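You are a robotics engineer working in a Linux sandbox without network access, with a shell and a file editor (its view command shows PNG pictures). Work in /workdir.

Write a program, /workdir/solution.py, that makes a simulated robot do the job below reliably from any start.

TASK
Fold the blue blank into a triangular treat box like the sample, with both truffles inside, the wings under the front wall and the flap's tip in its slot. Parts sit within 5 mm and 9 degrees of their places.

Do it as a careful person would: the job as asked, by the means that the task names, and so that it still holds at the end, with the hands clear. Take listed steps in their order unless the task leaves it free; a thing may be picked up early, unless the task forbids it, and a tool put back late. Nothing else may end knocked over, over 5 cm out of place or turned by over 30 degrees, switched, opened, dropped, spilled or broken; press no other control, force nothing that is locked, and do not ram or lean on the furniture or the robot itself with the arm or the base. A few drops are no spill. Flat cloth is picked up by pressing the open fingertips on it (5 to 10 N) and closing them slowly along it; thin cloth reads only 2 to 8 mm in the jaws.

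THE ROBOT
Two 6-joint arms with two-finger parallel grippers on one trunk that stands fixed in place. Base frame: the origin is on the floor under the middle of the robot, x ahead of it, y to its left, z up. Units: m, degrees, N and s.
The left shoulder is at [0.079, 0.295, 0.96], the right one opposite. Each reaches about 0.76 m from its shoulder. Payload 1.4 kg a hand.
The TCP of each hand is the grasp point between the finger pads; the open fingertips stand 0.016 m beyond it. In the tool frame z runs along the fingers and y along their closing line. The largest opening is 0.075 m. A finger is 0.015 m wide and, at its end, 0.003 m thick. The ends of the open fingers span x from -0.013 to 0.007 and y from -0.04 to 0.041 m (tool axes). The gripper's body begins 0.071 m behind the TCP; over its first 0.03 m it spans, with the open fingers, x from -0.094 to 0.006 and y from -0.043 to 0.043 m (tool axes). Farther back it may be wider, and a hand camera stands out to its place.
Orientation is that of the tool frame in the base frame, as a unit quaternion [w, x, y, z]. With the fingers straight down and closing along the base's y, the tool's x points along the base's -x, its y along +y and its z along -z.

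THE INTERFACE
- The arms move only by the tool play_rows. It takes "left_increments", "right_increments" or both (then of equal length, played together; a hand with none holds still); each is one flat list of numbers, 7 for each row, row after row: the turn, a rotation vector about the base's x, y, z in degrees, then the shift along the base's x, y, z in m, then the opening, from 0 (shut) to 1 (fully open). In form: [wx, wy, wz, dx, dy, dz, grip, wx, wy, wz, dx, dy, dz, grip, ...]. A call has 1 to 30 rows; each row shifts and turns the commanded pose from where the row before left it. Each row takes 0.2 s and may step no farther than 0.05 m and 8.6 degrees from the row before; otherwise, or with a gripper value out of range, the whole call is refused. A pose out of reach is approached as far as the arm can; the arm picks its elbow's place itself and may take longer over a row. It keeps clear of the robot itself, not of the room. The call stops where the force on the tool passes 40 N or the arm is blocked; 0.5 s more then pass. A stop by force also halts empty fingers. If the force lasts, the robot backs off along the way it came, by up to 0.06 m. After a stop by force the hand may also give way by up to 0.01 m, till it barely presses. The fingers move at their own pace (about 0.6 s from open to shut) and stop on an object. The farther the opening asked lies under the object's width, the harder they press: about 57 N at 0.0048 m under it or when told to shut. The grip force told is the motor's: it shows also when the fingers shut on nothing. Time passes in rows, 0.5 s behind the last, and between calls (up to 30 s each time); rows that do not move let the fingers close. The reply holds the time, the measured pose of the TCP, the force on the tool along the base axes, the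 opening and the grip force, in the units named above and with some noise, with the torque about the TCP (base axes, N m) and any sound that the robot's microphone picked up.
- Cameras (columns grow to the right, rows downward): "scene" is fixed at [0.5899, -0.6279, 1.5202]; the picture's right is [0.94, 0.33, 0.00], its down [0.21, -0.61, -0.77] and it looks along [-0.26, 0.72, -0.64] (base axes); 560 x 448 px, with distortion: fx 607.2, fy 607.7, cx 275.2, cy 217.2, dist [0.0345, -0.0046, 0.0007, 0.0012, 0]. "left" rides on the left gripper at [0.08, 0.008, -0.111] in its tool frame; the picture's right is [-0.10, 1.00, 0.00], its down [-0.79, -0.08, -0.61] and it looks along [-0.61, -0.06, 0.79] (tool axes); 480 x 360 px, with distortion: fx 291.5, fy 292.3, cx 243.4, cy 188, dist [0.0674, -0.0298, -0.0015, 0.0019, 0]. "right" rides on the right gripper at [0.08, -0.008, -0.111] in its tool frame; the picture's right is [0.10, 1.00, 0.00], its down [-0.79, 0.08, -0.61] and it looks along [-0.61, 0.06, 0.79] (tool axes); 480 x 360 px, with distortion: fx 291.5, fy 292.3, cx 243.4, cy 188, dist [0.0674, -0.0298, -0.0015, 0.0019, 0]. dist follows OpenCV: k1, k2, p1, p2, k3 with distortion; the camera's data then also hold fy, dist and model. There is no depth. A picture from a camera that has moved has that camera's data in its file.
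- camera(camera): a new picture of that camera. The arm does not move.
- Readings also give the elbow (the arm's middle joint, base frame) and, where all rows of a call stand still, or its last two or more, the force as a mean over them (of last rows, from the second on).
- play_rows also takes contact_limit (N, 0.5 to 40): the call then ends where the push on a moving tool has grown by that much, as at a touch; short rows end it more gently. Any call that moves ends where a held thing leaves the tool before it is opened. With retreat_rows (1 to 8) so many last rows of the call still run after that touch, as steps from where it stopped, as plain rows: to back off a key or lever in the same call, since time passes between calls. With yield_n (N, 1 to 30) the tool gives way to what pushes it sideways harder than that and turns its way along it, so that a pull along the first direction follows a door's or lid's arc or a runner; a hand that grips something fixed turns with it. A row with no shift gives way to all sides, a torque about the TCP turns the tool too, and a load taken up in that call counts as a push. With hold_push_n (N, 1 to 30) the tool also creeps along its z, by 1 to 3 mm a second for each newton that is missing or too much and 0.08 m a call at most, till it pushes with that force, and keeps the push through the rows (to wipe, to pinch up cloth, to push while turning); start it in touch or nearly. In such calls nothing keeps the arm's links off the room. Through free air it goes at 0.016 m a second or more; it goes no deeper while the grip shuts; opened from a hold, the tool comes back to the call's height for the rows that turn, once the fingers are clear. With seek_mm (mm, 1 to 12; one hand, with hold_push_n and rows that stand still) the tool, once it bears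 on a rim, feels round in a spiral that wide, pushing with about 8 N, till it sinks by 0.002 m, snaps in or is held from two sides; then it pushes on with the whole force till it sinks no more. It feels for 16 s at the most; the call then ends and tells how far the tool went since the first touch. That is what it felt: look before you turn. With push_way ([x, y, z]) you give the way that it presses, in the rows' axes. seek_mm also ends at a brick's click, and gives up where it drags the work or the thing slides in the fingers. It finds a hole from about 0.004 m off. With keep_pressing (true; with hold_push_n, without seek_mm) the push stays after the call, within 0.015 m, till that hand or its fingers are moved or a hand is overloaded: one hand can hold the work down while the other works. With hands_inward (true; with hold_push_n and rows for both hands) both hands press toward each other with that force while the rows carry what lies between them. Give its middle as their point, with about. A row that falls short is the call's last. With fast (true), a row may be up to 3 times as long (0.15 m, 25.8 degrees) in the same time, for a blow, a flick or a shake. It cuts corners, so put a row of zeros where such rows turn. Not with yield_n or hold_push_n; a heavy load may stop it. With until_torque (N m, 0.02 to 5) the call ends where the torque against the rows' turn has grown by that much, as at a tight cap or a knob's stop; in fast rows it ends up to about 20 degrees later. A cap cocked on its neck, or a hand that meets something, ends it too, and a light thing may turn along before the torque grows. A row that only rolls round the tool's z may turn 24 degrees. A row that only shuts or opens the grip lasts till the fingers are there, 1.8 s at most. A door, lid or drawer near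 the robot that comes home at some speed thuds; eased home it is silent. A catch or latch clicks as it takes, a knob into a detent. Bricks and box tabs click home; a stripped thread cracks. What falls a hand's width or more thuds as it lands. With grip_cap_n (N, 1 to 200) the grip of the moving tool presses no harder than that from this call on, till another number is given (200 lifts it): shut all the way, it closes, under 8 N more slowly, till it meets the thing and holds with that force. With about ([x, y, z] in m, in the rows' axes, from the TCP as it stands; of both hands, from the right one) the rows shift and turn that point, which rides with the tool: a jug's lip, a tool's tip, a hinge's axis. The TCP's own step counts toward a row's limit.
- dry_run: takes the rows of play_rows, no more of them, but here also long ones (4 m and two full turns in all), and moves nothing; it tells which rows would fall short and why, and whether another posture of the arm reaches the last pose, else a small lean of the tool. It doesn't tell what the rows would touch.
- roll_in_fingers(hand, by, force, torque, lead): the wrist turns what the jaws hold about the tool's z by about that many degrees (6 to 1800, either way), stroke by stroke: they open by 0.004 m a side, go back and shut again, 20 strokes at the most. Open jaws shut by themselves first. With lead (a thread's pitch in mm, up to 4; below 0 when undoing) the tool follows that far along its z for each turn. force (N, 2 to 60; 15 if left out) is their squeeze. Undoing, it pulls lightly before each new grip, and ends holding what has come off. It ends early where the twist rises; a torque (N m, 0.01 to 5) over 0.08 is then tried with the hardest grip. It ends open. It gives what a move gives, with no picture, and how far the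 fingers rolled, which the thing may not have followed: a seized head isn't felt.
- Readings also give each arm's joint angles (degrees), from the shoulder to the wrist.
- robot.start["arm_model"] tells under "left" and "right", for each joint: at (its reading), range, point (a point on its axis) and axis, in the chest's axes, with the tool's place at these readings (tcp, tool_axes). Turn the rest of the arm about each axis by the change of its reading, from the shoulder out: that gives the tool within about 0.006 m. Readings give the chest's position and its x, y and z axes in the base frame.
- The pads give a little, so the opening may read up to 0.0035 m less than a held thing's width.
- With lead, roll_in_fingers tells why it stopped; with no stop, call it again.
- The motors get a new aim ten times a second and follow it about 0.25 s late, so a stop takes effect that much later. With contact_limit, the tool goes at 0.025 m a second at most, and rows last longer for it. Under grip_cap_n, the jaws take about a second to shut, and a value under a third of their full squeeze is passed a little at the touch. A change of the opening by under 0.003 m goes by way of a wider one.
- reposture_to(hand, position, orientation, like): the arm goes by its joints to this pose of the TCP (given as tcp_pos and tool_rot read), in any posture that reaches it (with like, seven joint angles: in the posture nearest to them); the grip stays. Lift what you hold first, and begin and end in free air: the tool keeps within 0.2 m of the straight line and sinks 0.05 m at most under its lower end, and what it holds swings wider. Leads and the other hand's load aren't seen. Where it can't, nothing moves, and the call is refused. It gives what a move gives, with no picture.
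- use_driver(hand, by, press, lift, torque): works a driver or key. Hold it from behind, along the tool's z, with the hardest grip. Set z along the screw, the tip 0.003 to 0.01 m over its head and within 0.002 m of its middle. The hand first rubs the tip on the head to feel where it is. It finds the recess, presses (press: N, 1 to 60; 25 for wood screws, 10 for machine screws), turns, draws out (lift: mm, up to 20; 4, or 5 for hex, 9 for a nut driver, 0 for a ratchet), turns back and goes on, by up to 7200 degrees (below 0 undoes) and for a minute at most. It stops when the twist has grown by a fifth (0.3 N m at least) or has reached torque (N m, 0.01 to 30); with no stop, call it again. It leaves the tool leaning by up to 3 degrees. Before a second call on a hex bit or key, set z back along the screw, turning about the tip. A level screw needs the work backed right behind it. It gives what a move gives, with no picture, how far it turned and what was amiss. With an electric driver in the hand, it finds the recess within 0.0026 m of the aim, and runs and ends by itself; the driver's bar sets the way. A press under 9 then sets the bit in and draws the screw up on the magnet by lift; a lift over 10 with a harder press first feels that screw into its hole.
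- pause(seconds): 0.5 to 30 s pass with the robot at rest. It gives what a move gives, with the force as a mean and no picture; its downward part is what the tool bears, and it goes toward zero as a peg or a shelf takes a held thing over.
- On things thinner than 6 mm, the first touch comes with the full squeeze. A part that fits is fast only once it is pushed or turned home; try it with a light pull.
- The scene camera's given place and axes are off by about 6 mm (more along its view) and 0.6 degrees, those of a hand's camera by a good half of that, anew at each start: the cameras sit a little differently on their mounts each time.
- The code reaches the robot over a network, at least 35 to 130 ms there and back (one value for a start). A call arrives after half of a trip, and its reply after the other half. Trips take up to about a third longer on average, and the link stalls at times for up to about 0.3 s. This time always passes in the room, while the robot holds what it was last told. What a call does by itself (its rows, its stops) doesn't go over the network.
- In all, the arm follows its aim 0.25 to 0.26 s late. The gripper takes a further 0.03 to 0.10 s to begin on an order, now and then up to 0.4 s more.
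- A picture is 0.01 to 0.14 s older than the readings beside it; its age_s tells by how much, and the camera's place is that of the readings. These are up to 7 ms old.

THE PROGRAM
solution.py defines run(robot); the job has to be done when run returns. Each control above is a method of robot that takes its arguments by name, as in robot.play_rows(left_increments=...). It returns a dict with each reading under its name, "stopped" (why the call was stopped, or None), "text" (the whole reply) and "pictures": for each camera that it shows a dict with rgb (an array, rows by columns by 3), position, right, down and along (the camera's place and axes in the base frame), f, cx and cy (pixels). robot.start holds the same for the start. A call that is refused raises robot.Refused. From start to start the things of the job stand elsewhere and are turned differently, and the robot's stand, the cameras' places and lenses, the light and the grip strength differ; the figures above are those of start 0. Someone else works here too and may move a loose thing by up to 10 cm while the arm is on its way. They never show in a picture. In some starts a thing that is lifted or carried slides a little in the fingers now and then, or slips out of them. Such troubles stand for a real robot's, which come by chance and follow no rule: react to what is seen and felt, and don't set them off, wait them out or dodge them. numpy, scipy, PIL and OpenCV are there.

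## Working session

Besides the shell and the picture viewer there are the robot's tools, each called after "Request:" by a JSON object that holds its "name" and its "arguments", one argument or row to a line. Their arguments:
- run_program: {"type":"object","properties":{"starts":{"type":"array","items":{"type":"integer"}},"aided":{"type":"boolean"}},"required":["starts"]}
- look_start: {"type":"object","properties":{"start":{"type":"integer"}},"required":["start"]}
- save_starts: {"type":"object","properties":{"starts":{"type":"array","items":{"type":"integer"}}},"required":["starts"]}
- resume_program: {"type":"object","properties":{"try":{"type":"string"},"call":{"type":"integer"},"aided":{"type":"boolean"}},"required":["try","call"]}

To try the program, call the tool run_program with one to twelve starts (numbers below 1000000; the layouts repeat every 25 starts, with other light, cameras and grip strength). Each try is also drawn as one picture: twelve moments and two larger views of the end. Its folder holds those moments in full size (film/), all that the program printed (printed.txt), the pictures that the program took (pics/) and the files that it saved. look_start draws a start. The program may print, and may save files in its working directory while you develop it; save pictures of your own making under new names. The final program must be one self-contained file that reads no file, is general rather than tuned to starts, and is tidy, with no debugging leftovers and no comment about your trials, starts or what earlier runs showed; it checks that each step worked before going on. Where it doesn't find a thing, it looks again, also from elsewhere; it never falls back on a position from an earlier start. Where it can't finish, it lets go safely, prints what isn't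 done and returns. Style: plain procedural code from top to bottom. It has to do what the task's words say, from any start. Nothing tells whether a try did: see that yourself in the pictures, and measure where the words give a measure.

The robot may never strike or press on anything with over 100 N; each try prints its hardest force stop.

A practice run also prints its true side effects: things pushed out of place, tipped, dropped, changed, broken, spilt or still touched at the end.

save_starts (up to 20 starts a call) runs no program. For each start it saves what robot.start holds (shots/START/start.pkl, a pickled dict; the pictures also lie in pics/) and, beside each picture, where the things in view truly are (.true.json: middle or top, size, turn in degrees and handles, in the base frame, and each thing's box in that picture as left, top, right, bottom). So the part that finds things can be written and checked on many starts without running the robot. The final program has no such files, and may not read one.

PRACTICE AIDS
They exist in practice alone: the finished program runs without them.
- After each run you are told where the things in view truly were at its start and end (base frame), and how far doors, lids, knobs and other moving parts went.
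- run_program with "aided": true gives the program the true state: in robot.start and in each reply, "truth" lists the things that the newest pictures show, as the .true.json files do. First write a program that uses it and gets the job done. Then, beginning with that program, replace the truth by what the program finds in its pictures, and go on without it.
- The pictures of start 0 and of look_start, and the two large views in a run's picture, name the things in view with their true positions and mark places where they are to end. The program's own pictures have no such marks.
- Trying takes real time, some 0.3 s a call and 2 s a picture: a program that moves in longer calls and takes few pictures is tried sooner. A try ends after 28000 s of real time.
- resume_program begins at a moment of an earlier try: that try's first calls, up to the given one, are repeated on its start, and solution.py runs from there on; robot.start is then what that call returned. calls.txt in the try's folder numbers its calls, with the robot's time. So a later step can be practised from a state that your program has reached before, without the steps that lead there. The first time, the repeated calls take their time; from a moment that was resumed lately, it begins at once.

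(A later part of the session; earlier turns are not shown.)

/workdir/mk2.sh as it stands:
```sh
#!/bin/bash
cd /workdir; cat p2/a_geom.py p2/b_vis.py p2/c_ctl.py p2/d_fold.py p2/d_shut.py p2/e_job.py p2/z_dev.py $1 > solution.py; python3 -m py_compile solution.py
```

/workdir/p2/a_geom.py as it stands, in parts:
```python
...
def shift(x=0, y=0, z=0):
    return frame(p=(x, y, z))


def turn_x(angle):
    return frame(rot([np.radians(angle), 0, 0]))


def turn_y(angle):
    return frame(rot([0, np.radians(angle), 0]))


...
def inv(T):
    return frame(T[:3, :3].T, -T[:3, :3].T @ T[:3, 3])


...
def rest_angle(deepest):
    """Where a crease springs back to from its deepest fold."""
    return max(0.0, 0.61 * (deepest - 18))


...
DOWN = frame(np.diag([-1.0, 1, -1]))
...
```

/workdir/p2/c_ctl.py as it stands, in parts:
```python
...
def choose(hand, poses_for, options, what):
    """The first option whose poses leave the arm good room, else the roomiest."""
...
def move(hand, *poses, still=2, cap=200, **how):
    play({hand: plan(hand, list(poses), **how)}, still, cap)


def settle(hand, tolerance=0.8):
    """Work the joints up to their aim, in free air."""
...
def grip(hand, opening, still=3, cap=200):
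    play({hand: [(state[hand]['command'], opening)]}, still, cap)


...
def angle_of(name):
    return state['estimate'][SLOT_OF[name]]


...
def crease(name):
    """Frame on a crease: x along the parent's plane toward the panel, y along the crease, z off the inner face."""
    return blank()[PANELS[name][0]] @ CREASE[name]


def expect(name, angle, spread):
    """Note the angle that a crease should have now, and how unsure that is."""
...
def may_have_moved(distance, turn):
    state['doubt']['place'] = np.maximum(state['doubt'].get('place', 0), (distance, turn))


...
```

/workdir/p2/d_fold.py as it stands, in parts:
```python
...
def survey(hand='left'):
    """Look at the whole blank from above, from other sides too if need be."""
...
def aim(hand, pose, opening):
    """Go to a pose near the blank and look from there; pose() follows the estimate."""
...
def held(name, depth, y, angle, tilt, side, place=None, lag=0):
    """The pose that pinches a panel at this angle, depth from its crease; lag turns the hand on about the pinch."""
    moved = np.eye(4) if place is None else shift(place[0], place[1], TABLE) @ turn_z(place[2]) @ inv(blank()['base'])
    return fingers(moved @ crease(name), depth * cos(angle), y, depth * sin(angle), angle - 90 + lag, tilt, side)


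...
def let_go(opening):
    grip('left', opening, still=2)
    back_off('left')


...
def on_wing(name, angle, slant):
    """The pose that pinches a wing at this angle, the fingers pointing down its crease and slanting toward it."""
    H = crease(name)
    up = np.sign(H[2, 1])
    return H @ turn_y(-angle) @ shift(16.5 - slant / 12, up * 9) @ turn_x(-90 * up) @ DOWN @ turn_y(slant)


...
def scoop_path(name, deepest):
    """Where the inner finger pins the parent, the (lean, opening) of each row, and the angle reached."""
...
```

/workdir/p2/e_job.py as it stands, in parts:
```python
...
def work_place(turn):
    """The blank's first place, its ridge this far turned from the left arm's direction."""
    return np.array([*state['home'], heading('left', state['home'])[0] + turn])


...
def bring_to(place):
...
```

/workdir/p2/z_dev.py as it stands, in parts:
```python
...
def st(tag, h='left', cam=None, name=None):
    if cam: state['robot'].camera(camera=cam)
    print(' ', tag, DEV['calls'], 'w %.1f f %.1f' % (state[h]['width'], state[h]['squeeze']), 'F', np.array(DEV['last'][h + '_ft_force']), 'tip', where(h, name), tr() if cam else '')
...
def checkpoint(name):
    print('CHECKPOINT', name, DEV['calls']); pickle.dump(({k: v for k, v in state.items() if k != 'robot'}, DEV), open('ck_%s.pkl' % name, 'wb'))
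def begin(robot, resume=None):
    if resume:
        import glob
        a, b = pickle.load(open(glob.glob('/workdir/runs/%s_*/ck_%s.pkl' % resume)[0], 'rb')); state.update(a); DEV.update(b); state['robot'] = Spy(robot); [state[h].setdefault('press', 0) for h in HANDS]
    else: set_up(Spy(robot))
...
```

```bash
cd /workdir && cat p2/d_fold.py p2/d_shut.py p2/e_job.py p2/z_dev.py
```

```text
# ---------------------------------------------------------------- creasing, with the left hand
# The fingers close across the crease: the inner one is on the parent's side, the outer one
# beyond the panel. Lean is their turn about the crease, tilt their slant along it.

TILTS = (8, 12, 16, 20, 25, 30, 35, 40)
JAW_STEP = 3.5  # smaller changes of the opening go by way of a wider one
LENGTH = {'front': 68, 'back': 73, 'flap': 44.5, 'tip': 9.1, 'left end': 58.4, 'right end': 58.4}


def outward(H):
    """+1 if the frame's y points away from the left shoulder, else -1."""
    return 1 if H[:2, 1] @ (H[:2, 3] - state['left']['point'][0][:2]) > 0 else -1


def fingers(H, x, y, z, lean, tilt, side):
    return H @ shift(x, y, z) @ turn_y(-lean) @ turn_z(90 * side) @ turn_y(-tilt) @ DOWN


def astride(name, inner, y, lean, opening, tilt, lift=0):
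    """The pose with the inner fingertip at x = inner on the parent, pressed flat on the table."""
    H = blank()['base'] @ CREASE[name]
    return fingers(H, inner + opening / 2 * cos(lean), y, lift + 0.04 * tilt + opening / 2 * sin(lean), lean, tilt, outward(H))


def view_of(hand, point, height, lean=0):
    """A pose at that height which has the point in the free part of the hand camera's picture."""
    def pose(tilt):
        far = (height / cos(lean) - 32 * sin(tilt)) / (cos(tilt) - 0.35 * sin(tilt))
        return (shift(*point) @ turn_z(heading(hand, point)[0] + lean) @ turn_x(lean) @ turn_y(-tilt) @ DOWN
                @ shift(0.35 * far - 32, 0, -far))
    return pose(choose(hand, lambda tilt: [pose(tilt)], range(8, 50, 4), 'a view'))


def survey(hand='left'):
    """Look at the whole blank from above, from other sides too if need be."""
    for higher, lean in ((0, 0), (25, 20), (25, -20), (80, 0)):
        travel(hand, view_of(hand, blank()['base'][:3, 3], free_height() + higher, lean), FULL_OPENING)
        if look(hand):
            return
        may_have_moved(40, 15)
    raise Trouble('the blank is not to be seen')


def back_off(hand, distance=30):
    pose = tip_pose(hand, 'aim')
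    move(hand, *[eased(hand, pose @ shift(z=-d)) for d in (distance / 2, distance)], still=1)


def aim(hand, pose, opening):
    """Go to a pose near the blank and look from there; pose() follows the estimate."""
    for _ in range(3):
        travel(hand, eased(hand, pose()), opening)
        if not look(hand):
            may_have_moved(30, 12)
            survey(hand)
        elif np.linalg.norm(gap(tip_pose(hand), pose())[:3]) < 20:
            return
    raise Trouble('the blank does not stay in view')


def pushed(spot, way, angle):
    """How the flat blank moves in its own frame when its edge is pushed at spot until it has turned by angle."""
    middle, gyration = np.array([0, 11]), 75
    lever = (spot[0] - middle[0]) * sin(way) - (spot[1] - middle[1]) * cos(way)
    pivot = shift(*(middle + gyration ** 2 / lever * np.array([-sin(way), cos(way)])))
    return pivot @ turn_z(np.sign(lever) * angle) @ inv(pivot)


def place_of(T):
    return np.array([*T[:2, 3], np.degrees(np.arctan2(T[1, 0], T[0, 0]))])


def push_flat(cost):
    """Push an edge of the flat blank along the table with a finger's inner face, to the place of least cost."""
    edges = [((50, -90), 180), ((38, -103), 90), ((50, 95), 180), ((25, 134.2), -137), ((86, -37.8), 120), ((84, 14), -120)]
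    edges += [((-x, y), 180 - way) for (x, y), way in edges]
    pushes = sorted(((spot, way, angle) for spot, way in edges for angle in (10, 20, 32)
                     if apply(blank()['base'], (spot[0] - 10 * cos(way), spot[1] - 10 * sin(way), 0))[0] > state['home'][0] - 85),
                    key=lambda push: cost(place_of(blank()['base'] @ pushed(*push))))

    def poses(option):
        (spot, way, angle), lean, tilt = option
        edge = shift(*spot) @ turn_z(way + 180)
        side = outward(blank()['base'] @ pushed(spot, way, angle / 2) @ edge)
        stops = [(0, 10, 35), (0, 10, 0)] + [(a, -12 * (a > 0), 0) for a in np.linspace(0, angle, 5)]
        return [fingers(blank()['base'] @ pushed(spot, way, a) @ edge, x - 20 * cos(lean), 0, z + 20 * sin(lean), -lean, tilt, side)
                for a, x, z in stops]
    options = [(push, lean, tilt) for push in pushes[:12] for lean, tilt in ((10, 10), (10, 25), (28, 10), (28, 25), (10, 40))]
    option = choose('left', poses, options, 'the blank')
    aim('left', lambda: poses(option)[0], 40)
    move('left', *poses(option)[1:], press=5, step=8)
    state['estimate'][PLACE] = way_to(place_of(blank()['base'] @ pushed(*option[0])))[-1]
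    may_have_moved(20 + option[0][2] / 2, 8 + option[0][2] / 2)
    survey()


def lift_poses(name, y, tilt):
    return [astride(name, 0, y, lean, LENGTH[name], tilt) for lean in (0, 28, 56)]


def lift(name, y):
    """First fold of a flat panel: catch its edge against the pinned crease and lean the hand over."""
    length = LENGTH[name]
    tilt = choose('left', lambda t: lift_poses(name, y, t), TILTS, 'the ' + name)
    opening = min(FULL_OPENING, length + 6)
    inner, lean = length + 2.5 - opening, -0.5
    aim('left', lambda: astride(name, inner, y, 0, opening, tilt, 35 + height_of(name)), opening)
    move('left', astride(name, inner, y, lean, opening, tilt, 6))
    settle('left')
    for _ in range(7):
        pressed = astride(name, inner, y, lean, opening, tilt)
        move('left', pressed, press=20, still=3)
        uneven = state['left']['torque'] @ crease(name)[:3, 1] / (0.01 * opening) - 0.1
        st('down %.1f %.2f' % (lean, uneven), name=name)
        if abs(uneven) < 0.3:
            break
        lean -= np.clip(uneven * 0.75, -0.8, 0.8)
    for cap, still in ((5, 6), (9, 2)):
        try:
            grip('left', opening - 15, still, cap)
        except Slipped:
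            move('left', pressed, press=20, cap=5)
        st('caught', name=name)
        if state['left']['width'] < opening - 2.5:
            break
    inner, poses = length - 0.5 - state['left']['width'], []
    for angle in np.arange(8, 57, 8):
        x, z = length * cos(angle) - min(inner, 0), length * sin(angle)
        poses.append(astride(name, inner, y, lean + np.degrees(np.arctan2(z, x)), np.hypot(x, z) - max(inner, 0), tilt))
    move('left', *poses, press=20, turn=8.4, still=0, cap=10)
    st('leaned', cam='left', name=name)
    move('left', poses[-1], opening=min(FULL_OPENING, state['left']['width'] + 10), still=1)
    back_off('left')
    expect(name, rest_angle(angle), 10)
    may_have_moved(8, 4)


def slope_of(*names):
    return sum(angle_of(n) for n in names)


def at_tip(way, tilt, drop=0, spot=None):
    """The pose that pinches the tip near its crease, the fingers at this angle to the table."""
    H = crease('tip') @ turn_y(slope_of('back', 'flap')) @ shift(z=-drop)
    spot = way if spot is None else spot
    return fingers(H, 3.5 * cos(spot), 0, 3.5 * sin(spot), way - 90, tilt, outward(H))


def inspect_tip(expected):
    """Look along the flap, where the tip stands out; gives its angle."""
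    def pose(tilt):
        return at_tip(max(42, slope_of('back', 'flap') + 15), tilt) @ shift(z=-35)
    tilt = choose('left', lambda t: [pose(t)], TILTS, 'the tip')
    state['doubt'].update(flap=8, back=6)
    aim('left', lambda: pose(tilt), 30)
    expect('tip', expected, 25)
    look('left')
    return angle_of('tip')


def bend_tip():
    """Pinch the tip, which stands off the table, and turn it up over the flap."""
    def around(tilt):
        return at_tip(first, tilt, spot=slope_of('back', 'flap', 'tip'))
    first, deepest = max(42, slope_of('back', 'flap', 'tip')), 130
    drop = crease('tip')[2, 3] - TABLE - 6
    tilt = choose('left', lambda t: [around(t) @ shift(z=-20), around(t), at_tip(deepest, t, drop)], TILTS, 'the tip')
    aim('left', lambda: around(tilt) @ shift(z=-35), 30)
    move('left', around(tilt) @ shift(z=-12), opening=16, step=10)
    settle('left')
    look('left')
    move('left', around(tilt), step=5)
    settle('left')
    st('around', cam='left', name='tip')
    grip('left', 0)
    st('pinched', cam='left', name='tip')
    move('left', *[at_tip(first + (deepest - first) * t, tilt, drop * min(1, 1.5 * t)) for t in np.linspace(0.1, 1, 12)], turn=8)
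    st('rolled', cam='left', name='tip')
    move('left', *[at_tip(deepest - 40 * t, tilt, drop * (1 - t)) for t in np.linspace(0.2, 1, 5)], turn=8, still=1)
    let_go(10)
    expect('tip', rest_angle(deepest), 20)
    may_have_moved(10, 5)


def held(name, depth, y, angle, tilt, side, place=None, lag=0):
    """The pose that pinches a panel at this angle, depth from its crease; lag turns the hand on about the pinch."""
    moved = np.eye(4) if place is None else shift(place[0], place[1], TABLE) @ turn_z(place[2]) @ inv(blank()['base'])
    return fingers(moved @ crease(name), depth * cos(angle), y, depth * sin(angle), angle - 90 + lag, tilt, side)


def reach_for(name, length, y, angle, tilt, side):
    """The pose from which the fingers slide over a raised panel's edge."""
    return held(name, length, y, angle_of(name), tilt, side, lag=angle - angle_of(name)) @ shift(z=-8)


def pinch(name, length, y, tilt, side, angle):
    """Take a raised panel by its edge, bringing it to the given angle; gives the depth of the pinch from the crease."""
    def approach():
        now = angle_of(name)
        slant, inset = angle - now, min(14, (length * sin(now) - 6) / sin(angle))
        return held(name, length - inset / cos(slant), y, now, tilt, side, lag=slant), inset * np.tan(np.radians(abs(slant))), inset / cos(slant)
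    aim('left', lambda: approach()[0] @ shift(z=-45), 30)
    pose, spread, inset = approach()
    across = np.sign(angle - angle_of(name)) * np.sign(pose[:3, 1] @ crease(name)[:3, 0])
    pose = pose @ shift(y=across * spread / 2)
    move('left', pose @ shift(z=-15), pose, opening=spread + 14, step=10)
    settle('left', 1.5)
    st('around', cam='left', name=name)
    depth = length - inset
    steps = [held(name, depth, y, a, tilt, side, lag=angle - a) for a in np.linspace(angle_of(name), angle, 4)]
    move('left', *steps, opening=[spread + 3, max(spread / 2, 0), 0, 0], step=30, still=3)
    st('pinched', cam='left', name=name)
    return depth


def let_go(opening):
    grip('left', opening, still=2)
    back_off('left')


def fold(name, depths):
    """Pinch a lifted panel and bend it over; the table holds the base."""
    side, length, start = outward(crease(name)), LENGTH[name], max(52 if 'end' in name else 44, angle_of(name))
    deepest, tilt = choose('left', lambda option: [reach_for(name, length, 0, start, option[1], side)] + [
        held(name, length - 14, 0, a, option[1], side) for a in (start, 90, option[0])],
        [(deepest, tilt) for deepest in depths for tilt in TILTS], 'the ' + name)
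    depth = pinch(name, length, 0, tilt, side, start)
    move('left', *[held(name, depth, 0, a, tilt, side) for a in np.linspace(start, deepest, 14)], press=1, turn=8, still=3)
    st('folded', cam='left', name=name)
    move('left', *[held(name, depth, 0, a, tilt, side) for a in np.linspace(deepest, rest_angle(deepest), 10)], turn=8)
    let_go(14)
    expect(name, rest_angle(deepest), 6)
    state['doubt'].update({'left end': 4, 'right end': 4} if name == 'front' else {})
    may_have_moved(12, 6)


def way_to(place, count=8):
    now = state['estimate'][PLACE]
    return np.linspace(now, (*place[:2], now[2] + wrap(place[2] - now[2])), count)


def carry(place):
    """Pinch a standing end behind its wing and slide the blank toward a place, as far as the arm can in one grip."""
    def poses(option):
        share, angle, tilt, name, y, side = option
        return [reach_for(name, 46, y, angle_of(name), tilt, side)] + [
            held(name, 32, y, a, tilt, side, stop) for a, stop in zip([angle_of(name)] + [angle] * share, way_to(place, 7))]
    options = [(share, angle, tilt, name, 11 * back, side * back) for share in (6, 5, 4, 3) for angle in (90, 82, 105)
               for tilt, side in ((0, 1), (12, 1), (25, -1), (35, -1)) for name, back in (('left end', -1), ('right end', 1))]
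    share, angle, tilt, name, y, side = choose('left', poses, options, 'the blank\'s next place')
    depth = pinch(name, 46, y, tilt, side, angle_of(name))
    stops = way_to(place, 13)[:2 * share + 1]
    move('left', *[held(name, depth, y, angle, tilt, side, stop) for stop in stops], turn=6, step=10)
    state['estimate'][PLACE] = stops[-1]
    let_go(12)
    may_have_moved(15, 8)


def raise_wall(name):
    """Pinch the near end and tip the base over a long wall's crease; the table holds that wall."""
    def poses(option):
        deepest, turn, tilt, side = option
        place = state['estimate'][PLACE] + (0, 0, turn)
        H = panel_frames(place, np.zeros(len(FOLDS)))['base'] @ CREASE[name]
        return [reach_for('left end', 46, -11, angle_of('left end'), tilt, side), held('left end', 32, -11, 90, tilt, side)] + [
            H @ turn_y(a) @ inv(H) @ held('left end', 32, -11, 90, tilt, side, place) for a in np.linspace(0, deepest, 8)]
    depths, grips = ((54,), ((12, -1), (22, -1))) if name == 'back' else ((66, 58), ((35, 1), (45, 1), (0, -1), (-10, -1)))
    options = [(deepest, turn, *hold) for deepest in depths for turn in (0, 8, -8, 16, -16) for hold in grips]
    deepest, turn, tilt, side = option = choose('left', poses, options, 'the ' + name)
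    pinch('left end', 46, -11, tilt, side, angle_of('left end'))
    path = poses(option)[1:]
    move('left', *path, turn=8)
    st('tipped %s' % (option,), cam='left')
    move('left', *path[:0:-1], turn=8)
    state['estimate'][PLACE] += (0, 0, turn)
    let_go(12)
    expect(name, rest_angle(deepest), 8)
    may_have_moved(10, 5)


def on_wing(name, angle, slant):
    """The pose that pinches a wing at this angle, the fingers pointing down its crease and slanting toward it."""
    H = crease(name)
    up = np.sign(H[2, 1])
    return H @ turn_y(-angle) @ shift(16.5 - slant / 12, up * 9) @ turn_x(-90 * up) @ DOWN @ turn_y(slant)


def fold_wing(name):
    """Pinch the wing of a standing end and roll it inward, pressing the blank on the table so that it stays."""
    def poses(deepest):
        return [on_wing(name, angle_of(name), 50)] + [on_wing(name, a) for a in np.linspace(angle_of(name), deepest, 18)]
    deepest = choose('left', poses, (148, 142, 136, 130), 'the ' + name)
    aim('left', lambda: on_wing(name, angle_of(name), 55), 24)
    path = poses(deepest)[1:]
    move('left', path[0] @ shift(z=-22), path[0], opening=16, step=10)
    settle('left', 1.5)
    st('around', cam='left', name=name)
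    grip('left', 0)
    move('left', *path[:11], press=8, turn=8, still=1)
    st('half', cam='left', name=name)
    move('left', *path[11:], press=8, turn=8, still=3)
    st('rolled %d' % deepest, cam='left', name=name)
    move('left', *[on_wing(name, a) for a in np.linspace(deepest, rest_angle(deepest), 9)], press=8, turn=8, still=0)
    move('left', on_wing(name, rest_angle(deepest)), still=1)
< truncated lines 305-310 >
...name, deepest):
    """Where the inner finger pins the parent, the (lean, opening) of each row, and the angle reached."""
    length, first = LENGTH[name], angle_of(name)
    pinned = min(FULL_OPENING - 4 - length * cos(first), max(length + 3, 28))
    deepest = min(deepest, np.degrees(np.arccos(max(-1, (1 - pinned) / length))))
    keys = [(2, pinned + max(0, length * cos(first)) + 4)]
    for angle in np.arange(first + 10, 100, 10):
        x, z = pinned + length * cos(angle), length * sin(angle)
        lean = np.degrees(np.arctan2(z, x) - np.arcsin(length * sin(first) / np.hypot(x, z)))
        if first < 55 and angle - lean < 62:
            keys.append((lean, x * cos(lean) + z * sin(lean) - 2))
    touch = max(6, min(pinned, length) / 2)
    for x, z in ((0, min(12, length / 2)), (touch * cos(deepest), touch * sin(deepest) + (CARD / 2 if name != 'tip' else -1))):
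        keys.append((np.degrees(np.arctan2(z, pinned + x)), np.hypot(z, pinned + x)))
    leans, openings = np.array(keys[::-1]).T
    steps = np.linspace(openings[-1], openings[0], 1 + max(2, int((openings[-1] - openings[0]) / JAW_STEP)))
    return pinned, list(zip(np.interp(steps, np.maximum.accumulate(openings), leans), steps)), deepest


def scoop(name, y, deepest):
    """Pin the parent with one finger and sweep a raised panel over with the other."""
    def poses(tilt):
        pinned, rows, _ = scoop_path(name, deepest)
        return [astride(name, -pinned, y, *row, tilt) for row in (rows[0], max(rows))]
    tilt = choose('left', poses, TILTS, 'the ' + name)
    aim('left', lambda: shift(z=height_of(name) + 25) @ poses(tilt)[0], FULL_OPENING)
    pinned, rows, reached = scoop_path(name, deepest)
    path, openings = [astride(name, -pinned, y, *row, tilt) for row in rows], [row[1] for row in rows]
    move('left', shift(z=6) @ path[0], opening=openings[0], step=12)
    settle('left')
    move('left', path[0], press=10, still=1)
    st('pinned %.0f reach %.0f' % (pinned, reached), name=name)
    move('left', *path[1:], opening=openings[1:], press=10, turn=4, still=4, cap=6)
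    st('scooped', cam='left', name=name)
    move('left', *path[-3::-2], path[0], opening=openings[-3::-2] + openings[:1], press=10, turn=8, still=1)
    move('left', eased('left', shift(z=max(height_of(name), LENGTH[name]) + 15) @ path[0]), still=0)
    expect(name, max(angle_of(name), rest_angle(reached)), 6)
    may_have_moved(6, 3)




# ---------------------------------------------------------------- closing the box, with both hands
# The right hand's two fingertips push the front, the left hand pushes the back against them.

RIDGE = 72.2  # from the back's crease
PROP = 36  # where the left hand's lower finger bears on the back


def polar(length, angle):
    return length * np.array([cos(angle), sin(angle)])


def at_front(angle, beyond=0, tilt=42):
    """The right hand's pose whose two open fingers hold the front at this angle."""
    x, z = polar(68, angle) - polar(27, max(126 - tilt, angle)) + polar(CARD / 2, angle - 90)
    return crease('front') @ shift(x - beyond, 0, z) @ turn_z(180) @ turn_y(-tilt) @ DOWN @ shift(x=7)


def at_back(angle, height, lean, tilt, beyond=0, bend=0, opening=0):
    """The left hand's pose, leaning outward, whose lower finger holds the back at this angle, height from its crease."""
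    face = max(107 - lean, angle + bend)
    end = polar(RIDGE, angle) + polar(LENGTH['flap'], angle + bend)
    x, z = end - polar(RIDGE + LENGTH['flap'] - height, face) + polar(CARD / 2 + 3 * max(0, sin(180 - lean - face)), face - 90)
    x, z = (x, z) - polar(opening / 2, -lean)
    return fingers(crease('back'), x - beyond, 0, z, -lean, tilt, outward(crease('back')))


def sweep_back(deepest=112):
    """The right hand pins the base while the left bends the raised back over with its shut fingers."""
    def pin():
        return blank()['base'] @ shift(0, -10, 0.5) @ turn_z(90) @ turn_y(-44) @ DOWN

    def under(angle, tilt, beyond=0):
        return at_back(angle, np.interp(angle, (20, 57), (102, 62)), 60, tilt, beyond)

    def before(tilt):
        return under(angle_of('back'), tilt, -15)
    tilt = choose('left', lambda t: [before(t) @ shift(z=-15), under(60, t), under(deepest, t)], TILTS, 'the back')
    aim('right', lambda: shift(z=90) @ pin() @ shift(z=-40), 30)
    move('right', pin() @ shift(z=-50), pin() @ shift(z=-8), opening=0, step=12)
    settle('right', 1.5)
    move('right', pin(), press=9)
    st('pinned', 'right', cam='right')
    aim('left', lambda: shift(z=45) @ before(tilt) @ shift(z=-15), 30)
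    move('left', before(tilt) @ shift(z=-15), before(tilt), opening=0)
    settle('left', 1.5)
    st('before', cam='left', name='back')
    move('left', *[under(a, tilt) for a in np.linspace(angle_of('back'), deepest, 16)], still=3)
    st('swept', cam='left', name='back')
    move('left', *[under(a, tilt) for a in np.linspace(deepest, rest_angle(deepest) - 12, 10)], still=1)
    back_off('left', 60)
    expect('back', rest_angle(deepest), 6)
    move('right', pin() @ shift(z=-10), pin() @ shift(z=-70))
    may_have_moved(8, 4)


def flap_sweep(first, last):
    """Lean and opening with which the left hand's upper finger holds the flap at angles from first to last."""
    keys = []
    for angle in np.linspace(first, last, 25):
        x, z = polar(RIDGE - PROP, 120) + polar(22, 120 + angle) + polar(CARD / 2, 30 + angle) - polar(CARD / 2, 30)
        keys.append((angle, np.degrees(np.arctan2(z, -x)), np.hypot(x, z)))
    return np.array(keys)


def shut_walls():
    """Both hands push the walls up by their top edges, which cannot lift the blank, and then shut them from lower down."""
    def left(tilt):
        return at_back(angle_of('back'), 96, 8, tilt, -10)
    tilt = choose('left', lambda t: [shift(z=45) @ left(t), left(t), at_back(100, PROP, 60, t), at_back(120, PROP, 25, t, opening=32)], TILTS, 'the back')
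    aim('right', lambda: shift(z=85) @ at_front(angle_of('front'), -8), FULL_OPENING)
    move('right', at_front(angle_of('front'), -8))
    aim('left', lambda: shift(z=45) @ left(tilt), 30)
    move('left', shift(z=30) @ left(tilt), left(tilt), opening=0, step=10)
    settle('left', 1.5)
    settle('right', 1.5)
    st('before', cam='left', name='back')
    # front, back, where the left hand bears, its lean, how far the flap gives
    keys = np.array([(angle_of('front'), angle_of('back'), 96, 8, 0), (79, 85, 96, 12, 10), (84, 102, 92, 40, 11),
                     (86, 102, 72, 52, 0), (103, 103, PROP, 60, 0), (120, 120, PROP, 60, 0)])
    for first, last in zip(keys, keys[1:]):
        steps = np.linspace(first, last, 6)[1:]
        play({'right': plan('right', [at_front(k[0]) for k in steps], step=30, turn=8),
              'left': plan('left', [at_back(*k[1:4], tilt, bend=k[4]) for k in steps], step=30, turn=8)}, still=2)
        st('pushed', 'right', cam='right', name='front')
        st('pushed', 'left', cam='left', name='back')
    for name, angle in (('front', 120), ('back', 120), ('left wing', 90), ('right wing', 90)):
        expect(name, angle, 3)
    return tilt


def shut_flap(tilt):
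    keys = flap_sweep(0, 120)
    widths = np.linspace(0, keys[0, 2], 8)[1:]
    move('left', *[at_back(120, PROP, 63, tilt, opening=w) for w in widths], opening=widths, still=0)
    move('left', *[at_back(120, PROP, lean, tilt, opening=keys[0, 2]) for lean in np.linspace(60, 45, 4)], still=0)
    widths = np.arange(keys[0, 2], 33, -JAW_STEP)[1:]
    leans = np.interp(widths, keys[::-1, 2], keys[::-1, 1])
    move('left', *[at_back(120, PROP, lean, tilt, opening=w) for lean, w in zip(leans, widths)], opening=widths, cap=8, still=3)
    st('flap', cam='right', name='back')
    checkpoint('near')
    for width in np.arange(widths[-1], 16, -JAW_STEP)[1:]:
        move('left', at_back(120, PROP, 18, tilt, opening=width), opening=width, cap=8, still=3)
        st('home', cam='right', name='back')
        state['robot'].camera(camera='left')
        if state['sounds']:
            break
    move('left', at_back(120, PROP, 25, tilt, opening=50), opening=50, still=3)
    st('open', cam='right', name='back')
    back_off('left', 50)
    st('left gone', cam='right', name='back')
    back_off('right', 30)
    st('right gone', cam='right', name='back')
# ---------------------------------------------------------------- the job


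def find_blank():
    picture = state['robot'].start['pictures']['scene']
    score, place = flat_candidates(picture, camera_pose(picture))[0]
    state['estimate'][PLACE] = place
    state['home'] = np.array(place[:2])
    survey()
    for lean in (22, -22):
        travel('left', view_of('left', blank()['base'][:3, 3], 70, lean))
        look('left')


def work_place(turn):
    """The blank's first place, its ridge this far turned from the left arm's direction."""
    return np.array([*state['home'], heading('left', state['home'])[0] + turn])


def askew(place):
    return wrap(place[2] - heading('left', place)[0])


def present_ends():
    """Push the flat blank round until the creases of its ends point along the left arm."""
    def cost(place):
        drift = place[:2] - state['home']
        return (max(0, abs(askew(place) - 82) - 5) + max(0, np.linalg.norm(drift) - 20) / 2
                + max(0, -drift[0] - 10) + max(0, heading('left', place)[1] - 520) / 2)
    for pushes in range(8):
        if cost(state['estimate'][PLACE]) < 12 + 4 * pushes:
            return
        push_flat(cost)
    raise Trouble('the blank does not turn')


def bring_to(place):
    for _ in range(4):
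        now = state['estimate'][PLACE]
        if np.linalg.norm(now[:2] - place[:2]) < 25 and abs(wrap(now[2] - place[2])) < 10:
            return
        carry(place)
        survey()


# ---------------------------------------------------------------- DEV
import pickle
np.set_printoptions(precision=1, suppress=True, linewidth=200)
DEV = dict(calls=0, truth={}, n=0)
class Spy:
    def __init__(s, robot): s.robot = robot; s.start = robot.start; s.Refused = getattr(robot, 'Refused', Exception); s.note(robot.start)
    def note(s, r):
        k = 0
        for t in r.get('truth') or []:
            n = t['name'].replace('blue box blank ', '')
            if 'truffle' in n and 'dish' not in n: n += str(k); k += 1
            DEV['truth'][n] = t
        if r.get('pictures'): DEV['pic'] = r['pictures']
        if 'left_tcp_pos' in r: DEV['last'] = {k: v for k, v in r.items() if k not in ('pictures', 'truth')}
    def __getattr__(s, name):
        def f(**k):
            r = getattr(s.robot, name)(**k); DEV['calls'] += 1; s.note(r)
            t = r.get('text', '')
            if r.get('stopped'): print('   STOP', DEV['calls'], r['stopped'][:70], r['left_width'], r['left_gripper_force'])
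            for w in ('out of reach', 'click', 'thud', 'slid', 'slip'):
                if w in t: print('   !!', DEV['calls'], [l for l in t.split('\n') if w in l][0][:160])
            return r
        return f
def tr():
    T = DEV['truth']
    if 'blue box blank' not in T: return ''
    b = T['blue box blank']
    return 'T %.0f %.0f %.0f %s' % (*np.array(b['centre'][:2]) * 1000, b['yaw'], 't%.0f ' % b['tilt'] if b['tilt'] > .9 else '') + angles_line(T)
def angles_line(T):
    old = DEV.setdefault('shown', {}); new = {n: T[n]['now'] for n in FOLDS if n in T and abs(T[n]['now'] - old.get(n, 0)) > 1.2}; old.update(new)
    return ' '.join('%s=%.0f' % (short(n), a) for n, a in new.items())
def short(n): return n.replace('left ', 'L').replace('right ', 'R')
def where(h, name=None): return (inv(crease(name) if name else blank()['base']) @ tip_pose(h))[:3, 3]
def st(tag, h='left', cam=None, name=None):
    if cam: state['robot'].camera(camera=cam)
    print(' ', tag, DEV['calls'], 'w %.1f f %.1f' % (state[h]['width'], state[h]['squeeze']), 'F', np.array(DEV['last'][h + '_ft_force']), 'tip', where(h, name), tr() if cam else '')
_look = look
def draw_fit(f):
    im = cv2.resize(f['picture']['rgb'][..., ::-1], None, fx=2, fy=2, interpolation=cv2.INTER_CUBIC); cam, fr = f['view']
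    for n in NAMES: cv2.polylines(im, [np.round((project(f['picture'], cam, apply(fr[n], OUTLINE[n])) + .5) * 2 * 8 - 4).astype(np.int32)], True, (0, 255, 255), 1, cv2.LINE_AA, 3)
    good = np.zeros(len(f['pixels']), bool); good[f['found']] = np.abs(f['miss']) < 1.5
    for p, g in zip(f['pixels'], good): cv2.circle(im, tuple(np.round((p + .5) * 2).astype(int).tolist()), 2, (0, 200, 0) if g else (0, 0, 255), -1)
    return im
def errs():
    T = DEV['truth']
    return ' '.join('%s%+.0f' % (short(n), angle_of(n) - T[n]['now']) for n in FOLDS if n in T and abs(angle_of(n) - T[n]['now']) > (9 if n == 'tip' or 'wing' in n else 3.5))
def look(hand):
    import copy, gzip
    old = where(hand); state.pop('fits', None); before = copy.deepcopy({k: v for k, v in state.items() if k != 'robot'})
    ok = _look(hand); fits = state.pop('fits', [])
    f = ([f for f in fits if f['x'] is state['estimate']] or fits or [None])[-1]
    print('L' + hand[0], DEV['calls'], ok, '%d/%d b%.1f' % (f['matched'].sum(), f['shown'].sum(), f['blur']) if f else '', 'x2' * (len(fits) > 1), 'j', where(hand) - old, np.round(state['estimate'][PLACE]).astype(int),
          tr() or ' '.join('%s=%.0f' % (short(n), angle_of(n)) for n in FOLDS if abs(angle_of(n)) > 1.5), 'ERR ' + errs() if errs() else '')
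    if f: cv2.imwrite('fit_%03d.jpg' % DEV['calls'], draw_fit(f))
    pickle.dump((hand, before, DEV['pic'], DEV['truth']), gzip.open('look_%03d.pkl' % DEV['calls'], 'wb', 1))
    return ok
def checkpoint(name):
    print('CHECKPOINT', name, DEV['calls']); pickle.dump(({k: v for k, v in state.items() if k != 'robot'}, DEV), open('ck_%s.pkl' % name, 'wb'))
def begin(robot, resume=None):
    if resume:
        import glob
        a, b = pickle.load(open(glob.glob('/workdir/runs/%s_*/ck_%s.pkl' % resume)[0], 'rb')); state.update(a); DEV.update(b); state['robot'] = Spy(robot); [state[h].setdefault('press', 0) for h in HANDS]
    else: set_up(Spy(robot))
def probe(tag, name, h='left'):
    keep = {k: (state[k].copy()) for k in ('estimate', 'covariance', 'doubt')}
    rd = inv(crease(name)) @ tip_pose(h)
    state['covariance'] = state['covariance'] + np.diag([0, 0, 0, 1.5, 1, 1] * 2 + [1, 1, .3] + [0] * 8) ** 2
    ok = _look(h); state.pop('fits', None)
    T = inv(crease(name)) @ tip_pose(h); w = state[h]['width']
    def d(T):
        y = T[:3, 1] * np.sign(T[0, 1]); a, b = T[:3, 3] + y * w / 2, T[:3, 3] - y * w / 2
        return 'A %.1f %.1f B %.1f %.1f lean %.1f' % (a[0], a[2], b[0], b[2], np.degrees(np.arctan2(y[2], y[0])))
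    print(' ', tag, DEV['calls'], ok, 'w %.1f f %.1f' % (w, state[h]['squeeze']), 'F', crease(name)[:3, :3].T @ np.array(DEV['last'][h + '_ft_force']),
          'Ty %.2f' % (crease(name)[:3, 1] @ np.array(DEV['last'][h + '_torque'])), '| read', d(rd), '| cam', d(T), 'dq', (state['estimate'] - keep['estimate'])[ERRORS[h]], 'ang %.0f' % DEV['truth'].get(name, {}).get('now', -1))
    state.update(keep)
```

```bash
cd /workdir && sed -n 280,315p p2/d_fold.py; ls; cat mock2.py; cat kin.py; cat show.py
```

```text
def on_wing(name, angle, slant):
    """The pose that pinches a wing at this angle, the fingers pointing down its crease and slanting toward it."""
    H = crease(name)
    up = np.sign(H[2, 1])
    return H @ turn_y(-angle) @ shift(16.5 - slant / 12, up * 9) @ turn_x(-90 * up) @ DOWN @ turn_y(slant)


def fold_wing(name):
    """Pinch the wing of a standing end and roll it inward, pressing the blank on the table so that it stays."""
    def poses(deepest):
        return [on_wing(name, angle_of(name), 50)] + [on_wing(name, a) for a in np.linspace(angle_of(name), deepest, 18)]
    deepest = choose('left', poses, (148, 142, 136, 130), 'the ' + name)
    aim('left', lambda: on_wing(name, angle_of(name), 55), 24)
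    path = poses(deepest)[1:]
    move('left', path[0] @ shift(z=-22), path[0], opening=16, step=10)
    settle('left', 1.5)
    st('around', cam='left', name=name)
    grip('left', 0)
    move('left', *path[:11], press=8, turn=8, still=1)
    st('half', cam='left', name=name)
    move('left', *path[11:], press=8, turn=8, still=3)
    st('rolled %d' % deepest, cam='left', name=name)
    move('left', *[on_wing(name, a) for a in np.linspace(deepest, rest_angle(deepest), 9)], press=8, turn=8, still=0)
    move('left', on_wing(name, rest_angle(deepest)), still=1)
    let_go(9)
    expect(name, rest_angle(deepest), 10)
    may_have_moved(15, 10)


def scoop_path(name, deepest):
    """Where the inner finger pins the parent, the (lean, opening) of each row, and the angle reached."""
    length, first = LENGTH[name], angle_of(name)
    pinned = min(FULL_OPENING - 4 - length * cos(first), max(length + 3, 28))
    deepest = min(deepest, np.degrees(np.arccos(max(-1, (1 - pinned) / length))))
    keys = [(2, pinned + max(0, length * cos(first)) + 4)]
__pycache__
a.png
an1.py
an2.py
an3.py
an4.py
an5.py
an6.py
an7.py
an8.py
b.png
ba.py
e1.py
e10.py
e11.py
e12.py
e13.py
e14.py
e15.py
e16.py
e17.py
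e18.py
e19.py
e2.py
e20.py
e21.py
e3.py
e4.py
e5.py
geo.py
kin.py
lib_dev.py
m0.png
m12.png
m18.png
m6.png
mk.sh
mk2.sh
mock.py
mock2.py
mock3.py
obs.pkl
out.sh
p2
parts
pics
rect.py
relook.py
runs
shots
show.py
solution.py
start0
t1.py
t2.py
t3.py
t4.py
t5.py
t6.py
top.py
"""kinematic dry run of solution.py on the saved layouts: python mock2.py [starts]"""
import runpy,sys,numpy as np,io,contextlib
from lib_dev import *
g=runpy.run_path('solution.py'); G=g['run'].__globals__; S=G['state']
def play(rows_of,still=2,cap=0):
    G['DEV']['calls']+=1
    for h,rows in rows_of.items():
        a=S[h]; a['command'],a['opening']=rows[-1]; a['q']=a['aim'].copy(); a['width']=a['opening']; a['squeeze']=9; a['torque']=np.zeros(3); a['width']+=10*(cap==5)
def look(h): S['doubt']={}; S[h]['seen']=True; return True
ch=G['choose']
def choose(h,f,o,what):
    r=ch(h,f,o,what)
    if what!='a pose': print('%s:%s'%(what.replace('the ','')[:9],str(r).replace(' ','')),end=' ')
    return r
G.update(play=play,look=look,checkpoint=lambda n:None,st=lambda *a,**k:None,choose=choose)
class R:
    Refused=RuntimeError
    def camera(s,camera): return {'pictures':s.start['pictures']}
for i in map(int,sys.argv[1:] or [17]):
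    r=R(); r.start=start(i); S.clear(); G['DEV']['calls']=0; print('\n#',i,end=' ')
    try: g['run'](r); print('OK',G['DEV']['calls'],end='')
    except G['Trouble'] as e: print('TROUBLE',e,S['estimate'][12:15],[f.name+':'+f.line[:30] for f in __import__('traceback').extract_tb(e.__traceback__)[2:-1]],end='')
print()
import runpy,sys,pickle,glob,numpy as np
g=runpy.run_path('solution.py'); G=g['run'].__globals__; S=G['state']; globals().update(G)
def load(run,name):
    a,b=pickle.load(open(glob.glob('/workdir/runs/%s_*/ck_%s.pkl'%(run,name))[0],'rb')); S.update(a); G['DEV'].update(b)
def put(r,psi,head=-25):
    S['estimate'][:12]=0; p=S['left']['point'][0][:2]+r*np.array([cos(head),sin(head)]); S['estimate'][PLACE]=(*p,head+psi)
import sys,glob,cv2,numpy as np
# show.py run_prefix cols scale idx...   (idx = index into pics after the start ones; negative ok)
run=sorted(glob.glob('runs/'+(sys.argv[1] if sys.argv[1]!='-' else '')+'*'))[-1]
f=[x for x in sorted(glob.glob(run+'/pics/*.png'),key=lambda x:int(x.split('/')[-1].split('_')[0])) if '/000_' not in x]
if len(sys.argv)==2: print(run,' '.join('%d:%s'%(i,x.split('/')[-1][:-4]) for i,x in enumerate(f))); sys.exit()
cols=int(sys.argv[2]); sc=float(sys.argv[3]); idx=[]
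for a in sys.argv[4:]:
    if ':' in a: idx+=list(range(len(f)))[slice(*[int(x) if x else None for x in a.split(':')])]
    else: idx.append(int(a))
W,H=int(480*sc),int(360*sc); ims=[]
for i in idx:
    im=cv2.resize(cv2.imread(f[i]),(W,H),interpolation=cv2.INTER_CUBIC if sc>1 else cv2.INTER_AREA)
    cv2.putText(im,'%d %s'%(i,f[i].split('/')[-1][:-4]),(3,14),0,0.5,(0,255,255),1); ims.append(im)
while len(ims)%cols: ims.append(ims[0]*0)
cv2.imwrite('a.png',np.vstack([np.hstack(ims[i:i+cols]) for i in range(0,len(ims),cols)]))
```

```bash
cd /workdir && ls -t e*.py | head -8; for f in $(ls -t e*.py | head -4); do echo "== $f"; cat $f; done; cat t6.py; cat mock3.py
```

```text
e21.py
e20.py
e19.py
e18.py
e15.py
e17.py
e16.py
e14.py
== e21.py
def run(robot):
    begin(robot, ('062', 'walls'))
    shut_flap(12)
== e20.py
def run(robot):
    begin(robot, ('061', 'front2'))
    park('left')
    tilt = shut_walls()
    checkpoint('walls')
    if DEV['truth'].get('back', {}).get('now', 120) < 105: return
    shut_flap(tilt)
== e19.py
def run(robot):
    begin(robot, ('058', 'seen'))
    sweep_back(); park('right'); survey()
    fold('front', (115,)); survey()
    checkpoint('front2')
    if angle_of('back') < 45: return
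    park('left')
    tilt = shut_walls()
    checkpoint('walls')
    shut_flap(tilt)
== e18.py
def run(robot):
    begin(robot, ('050', 'back1'))
    bend_tip(); inspect_tip(65)
    checkpoint('tip1')
    if angle_of('tip') < 25: return
    scoop('tip', 0, 178); inspect_tip(95)
    checkpoint('tip2')
from kin import *
import time
load('061','front2')
for n,a in (('front',31),('left wing',78),('right wing',78),('left end',92),('right end',92)): expect(n,a,0)
def clearance(pose, opening, points):
    x,y,z=apply(inv(pose),points).T; h,y=-z,np.abs(y)
    finger=np.max([-h,x-2-np.minimum(6,.3*h),.81*(-7-.73*h-x),opening/2-y,.95*(y-opening/2-3-.33*h)],0)
    body=np.max([86-h,x-100,-98-x,y-43],0)
    return np.minimum(finger,body)
S['estimate'][:12]=0
for P in ((480,60,-25),(480,130,-25),(480,184,-20),(480,184,-35),(421,90,-30)):
    S['estimate'][PLACE]=P; rim=rim_points(blank()); B=blank()['base']
    print(P,heading('right',B[:3,3]))
    for sgn in (1,-1):
        res=[]
        for tilt in range(8,50,4):
          for roll in range(-120,121,15):
            for side in (-15,0,15):
              def pose(u,v):
                T=upright('right',apply(B,(u,v,11.5)),0)@inv(DOWN)@turn_x(side)@turn_y(-tilt)@DOWN@turn_z(roll)@shift(2.5,0,4)
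                low=apply(T,[(x,y,0) for x in (-7,2) for y in (-18.5,18.5)])[:,2].min()-TABLE-3
                return shift(z=max(0,-low))@T,max(0,-low)
              if leeway('right',[pose(14*sgn,0)[0]])<6: continue
              for u in (14,18,22):
                for v in (-4,2,8):
                    T,drop=pose(u*sgn,v)
                    res.append((round(min(clearance(T@shift(z=-d),31,rim).min() for d in (0,12,25)),1),tilt,roll,side,u*sgn,v,round(drop,1)))
        res.sort(reverse=True); print('  ',res[:4])
"""kinematic dry run of a resume script"""
import runpy,sys,numpy as np
g=runpy.run_path('solution.py'); G=g['run'].__globals__; S=G['state']
exec(open('mock2.py').read().split("S=G['state']")[1].split("for i in map")[0])
r=R(); r.start={'pictures':{}}
try: g['run'](r); print('OK',G['DEV']['calls'])
except G['Trouble'] as e: print('TROUBLE',e,S['estimate'][12:15],[f.name+':'+f.line[:30] for f in __import__('traceback').extract_tb(e.__traceback__)[2:-1]])
```

```bash
cd /workdir && for f in e10.py e11.py e12.py e13.py e14.py e15.py e16.py e17.py; do echo "== $f"; cat $f; done; ls runs | tail -30 | tr '\n' ' '; cut -c1-170 runs/040_start3/printed.txt
```

```text
== e10.py
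def run(robot):
    begin(robot)
    find_blank()
    present_front()
    checkpoint('presented')
    lift('front', -20 * outward('front'))
    survey()
    checkpoint('front')
    first_turn()
    checkpoint('p1')
    if not hasattr(robot, 'play_rows'):
        for n in ('left end', 'right end'): lift(n, 0)
        for n in ('left end', 'right end'): fold(n, 0, 135); scoop(n, 0, 164)
== e11.py
def run(robot):
    begin(robot, ('035', 'ends lifted'))
    for n in ('left end', 'right end'):
        fold(n, 0, 135)
        survey()
    checkpoint('ends folded')
    for n in ('left end', 'right end'):
        scoop(n, 0, 164)
        survey()
    checkpoint('ends scooped')
== e12.py
def run(robot):
    begin(robot, ('038', 'presented'))
    for n in ('left end', 'right end'):
        lift(n, 0); survey()
    for n in ('left end', 'right end'):
        fold(n); survey()
    checkpoint('folded')
    for n in ('left end', 'right end') * 3:
        if angle_of(n) < 86:
            scoop(n, 0, 170); survey()
    checkpoint('ends')
    for n in ('right wing', 'left wing'):
        fold_wing(n); survey()
    checkpoint('wings')
== e13.py
def run(robot):
    begin(robot)
    find_blank()
    present_ends()
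    print('psi', askew(state['estimate'][PLACE]), state['estimate'][PLACE][:2] - state['home'])
== e14.py
def run(robot):
    begin(robot, ('039', 'ends'))
    bring_to(work_place(126))
    checkpoint('c1')
    fold_wing('right wing'); survey()
    checkpoint('w1')
    bring_to(work_place(30))
    checkpoint('c2')
    fold_wing('left wing'); survey()
    checkpoint('wings')
== e15.py
def run(robot):
    begin(robot, ('041', 'c3'))
    raise_back(); survey()
    checkpoint('back1')
    bend_tip(); inspect_tip(50)
    checkpoint('tip1')
    if angle_of('tip') < 25: return
    scoop('tip', 0, 178); inspect_tip(95)
    checkpoint('tip2')
    if angle_of('tip') < 80: return
    lift('flap', 0); survey()
    checkpoint('flap1')
== e16.py
def run(robot):
    begin(robot, ('041', 'c3'))
    length, pinned, opening = 9.1, 30, 43
    tilt = choose('left', lambda t: lift_poses('tip', 0, t), TILTS, 'the tip'); print(tilt)
    aim('left', lambda: astride('tip', -pinned, 0, 0, opening, tilt, 35), opening)
    for lean in (1, 0, -1, -2, -3, -4, -1.5):
        move('left', astride('tip', -pinned, 0, lean, opening, tilt, 6))
        settle('left')
        if lean in (1, -4): probe('air %.1f' % lean, 'tip')
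        move('left', astride('tip', -pinned, 0, lean, opening, tilt), press=20, still=3)
        probe('down %.1f' % lean, 'tip')
    grip('left', opening - 8, still=6, cap=5)
    probe('caught', 'tip')
    grip('left', opening - 8, still=4, cap=10)
    probe('caught', 'tip')
    inner = length - 0.5 - state['left']['width']
    poses = []
    for angle in (35, 75):
        x, z = -inner + length * cos(angle), length * sin(angle)
        poses.append(astride('tip', inner, 0, -1.5 + np.degrees(np.arctan2(z, x)), np.hypot(x, z), tilt))
    move('left', *poses, opening=-inner - 6, press=20, turn=8.4, still=2, cap=8)
    probe('leaned', 'tip')
== e17.py
def run(robot):
    begin(robot)
    find_blank()
    for k in range(4):
        CAPS[:] = [(5, 10), (4, 5)][(k + int(robot.start['left_tcp_pos'][0] * 1000)) % 2]
        print('TRY', CAPS)
        lift('tip', 0); inspect('tip')
        if angle_of('tip') > 12: break
    else: return
    scoop('tip', 0, 178); inspect('tip')
    if angle_of('tip') < 80: return
    CAPS[:] = 5, 10
    lift('flap', 0); inspect('flap')
037_start3 038_start3 039_start3 040_start3 041_start3 042_start3 043_start3 044_start3 045_start3 046_start3 047_start3 048_start19 048_start2 048_start22 048_start6 049_start3 050_start3 051_start3 052_start3 053_start3 054_start3 055_start3 056_start3 057_start3 058_start3 059_start3 060_start3 061_start3 062_start3 063_start3 Ll 135 True 98/101  j [0.1 0.5 0.4] [502  81  53] T 500 74 52 Rend=92 Lend=93 
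  around 140 w 12.4 f 0.0 F [-2.9  2.4 -0.6] tip [ -1.8 -12.2  31.3] T 500 74 52 Rend=92 Lend=93
  pinched 142 w 0.4 f 51.0 F [-0.5  0.8 -0.6] tip [ -1.9 -11.1  31.9] T 500 73 51 Rend=92 Lend=93
Ll 147 True 96/114  j [-0.6  0.9 -0.5] [494  97 100] T 492 87 99 Rend=92 Lend=88 ERR Lend+5
CHECKPOINT c1 147
Ll 149 True 82/100  j [-0.5  0.2 -0.8] [493  96 101] T 492 87 99 Rend=92 Lend=88 ERR Lend+5
  around 152 w 15.6 f 0.1 F [-5.8  2.8  1.2] tip [14.7 10.4  0.5] T 492 87 99 Rend=92 Lend=88
  half 155 w 0.2 f 50.6 F [ 4.6 -3.8  5.4] tip [-2.5 10.  15.8] T 492 88 99 Rend=92 Lend=88 Rwing=87
  rolled 148 157 w 0.6 f 51.0 F [ 3.9 -3.2  3.8] tip [-5.5 10.8 19.5] T 488 81 82 t3 Rend=92 Lend=88 Rwing=125
Ll 163 True 105/121  j [ 3.1 -5.1  0.3] [491  95  93] T 489 87 92 Rend=92 Lend=88 Rwing=69 ERR Lend+4 Rwing+10
CHECKPOINT w1 163
Ll 165 True 90/91 x2 j [ 1.9  1.  -0.3] [491  95  93] T 489 87 92 Rend=92 Lend=88 Rwing=69 ERR Rwing+5
  around 168 w 13.2 f 0.0 F [-6.1  4.1  1.1] tip [  1.8 -11.7  32.6] T 489 87 92 Rend=92 Lend=88 Rwing=69
  pinched 170 w 0.4 f 50.6 F [ 5.1 -5.4  0. ] tip [  1.7 -10.4  34. ] T 491 81 91 Rend=92 Lend=92 Rwing=69
Ll 175 True 102/103  j [1.7 3.  1. ] [491  93   4] T 490 84 4 Rend=92 Lend=89 Rwing=69 ERR Rwing+5
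CHECKPOINT c2 175
Ll 177 True 74/78  j [-1.1 -1.5  0.8] [492  93   4] T 490 84 4 Rend=92 Lend=89 Rwing=69 ERR Rwing+5
  around 183 w 16.0 f 0.0 F [ 6.5 -1.9 -1.6] tip [13.7 -9.3 -0.7] T 490 84 4 Rend=92 Lend=89 Rwing=69
  half 186 w 0.2 f 51.2 F [0.4 0.  8. ] tip [-4.  -9.  12.1] T 490 85 3 Rend=92 Lend=88 Rwing=69 Lwing=87
  rolled 148 188 w 0.4 f 51.1 F [ 4.4 -2.4  5.1] tip [-8.9 -9.5 15.2] T 494 86 12 t2 Rend=92 Lend=88 Rwing=69 Lwing=133
Ll 194 True 98/99  j [-1.8 -3.  -0.7] [493  95   7] T 492 87 7 Rend=92 Lend=89 Rwing=69 Lwing=73 ERR Rwing+5 Lwing+6
CHECKPOINT wings 194
```

```bash
cd /workdir && python - <<'E'
import re
s=open('p2/d_fold.py').read()
a=s.index('def on_wing('); b=s.index('def scoop_path(')
s=s[:a]+'''def on_wing(name, angle, slant):
    """The pose that pinches a wing at this angle, the fingers pointing down its crease and slanting toward it."""
    H = crease(name)
    up = np.sign(H[2, 1])
    return H @ turn_y(-angle) @ shift(18 - slant / 10, up * 10.5) @ turn_x(-90 * up) @ DOWN @ turn_y(slant)


def fold_wing(name):
    """Pinch the wing of a standing end and roll it inward, pressing the blank on the table so that it stays."""
    def poses(option):
        deepest, slant = option
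        path = [on_wing(name, a, slant) for a in np.linspace(angle_of(name), deepest, 19)]
        return [path[0] @ shift(z=-22)] + path
    options = [(deepest, slant) for deepest in (156, 150, 144, 138) for slant in (10, 5, 0)]
    deepest, slant = option = choose('left', poses, options, 'the ' + name)
    aim('left', lambda: poses(option)[0] @ shift(z=-23), 24)
    path = poses(option)
    move('left', *path[:2], opening=16, step=10)
    settle('left', 1.5)
    st('around %s' % (option,), cam='left', name=name)
    grip('left', 0)
    move('left', *path[1:], press=8, turn=8.4, still=3)
    st('rolled %d' % deepest, cam='left', name=name)
    move('left', *[on_wing(name, a, slant) for a in np.linspace(deepest, rest_angle(deepest), 9)], press=8, turn=8.4, still=0)
    move('left', on_wing(name, rest_angle(deepest), slant), still=1)
    let_go(9)
    expect(name, rest_angle(deepest), 10)
    may_have_moved(15, 10)


'''+s[b:]
s=s.replace("for angle in (90, 82, 105)","for angle in (100, 90, 110)")
s=s.replace("held('left end', 32, -11, 90, tilt, side)] + [\n            H @ turn_y(a) @ inv(H) @ held('left end', 32, -11, 90, tilt, side, place)","held('left end', 32, -11, 97, tilt, side)] + [\n            H @ turn_y(a) @ inv(H) @ held('left end', 32, -11, 97, tilt, side, place)")
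open('p2/d_fold.py','w').write(s)
E
cat > e22.py <<'E'
def run(robot):
    begin(robot, ('039', 'ends'))
    bring_to(work_place(143))
    checkpoint('c1')
    fold_wing('right wing'); survey()
    checkpoint('w1')
    bring_to(work_place(35))
    checkpoint('c2')
    fold_wing('left wing'); survey()
    checkpoint('wings')
E
./mk2.sh e22.py && python mock3.py
```

```text
blank's n:(6,100,25,'leftend',-11,1) a view:8 right win:(156,10) a view:8 blank's n:(6,100,25,'leftend',-11,1) a view:8 left wing:(156,10) a view:8 OK 165
```

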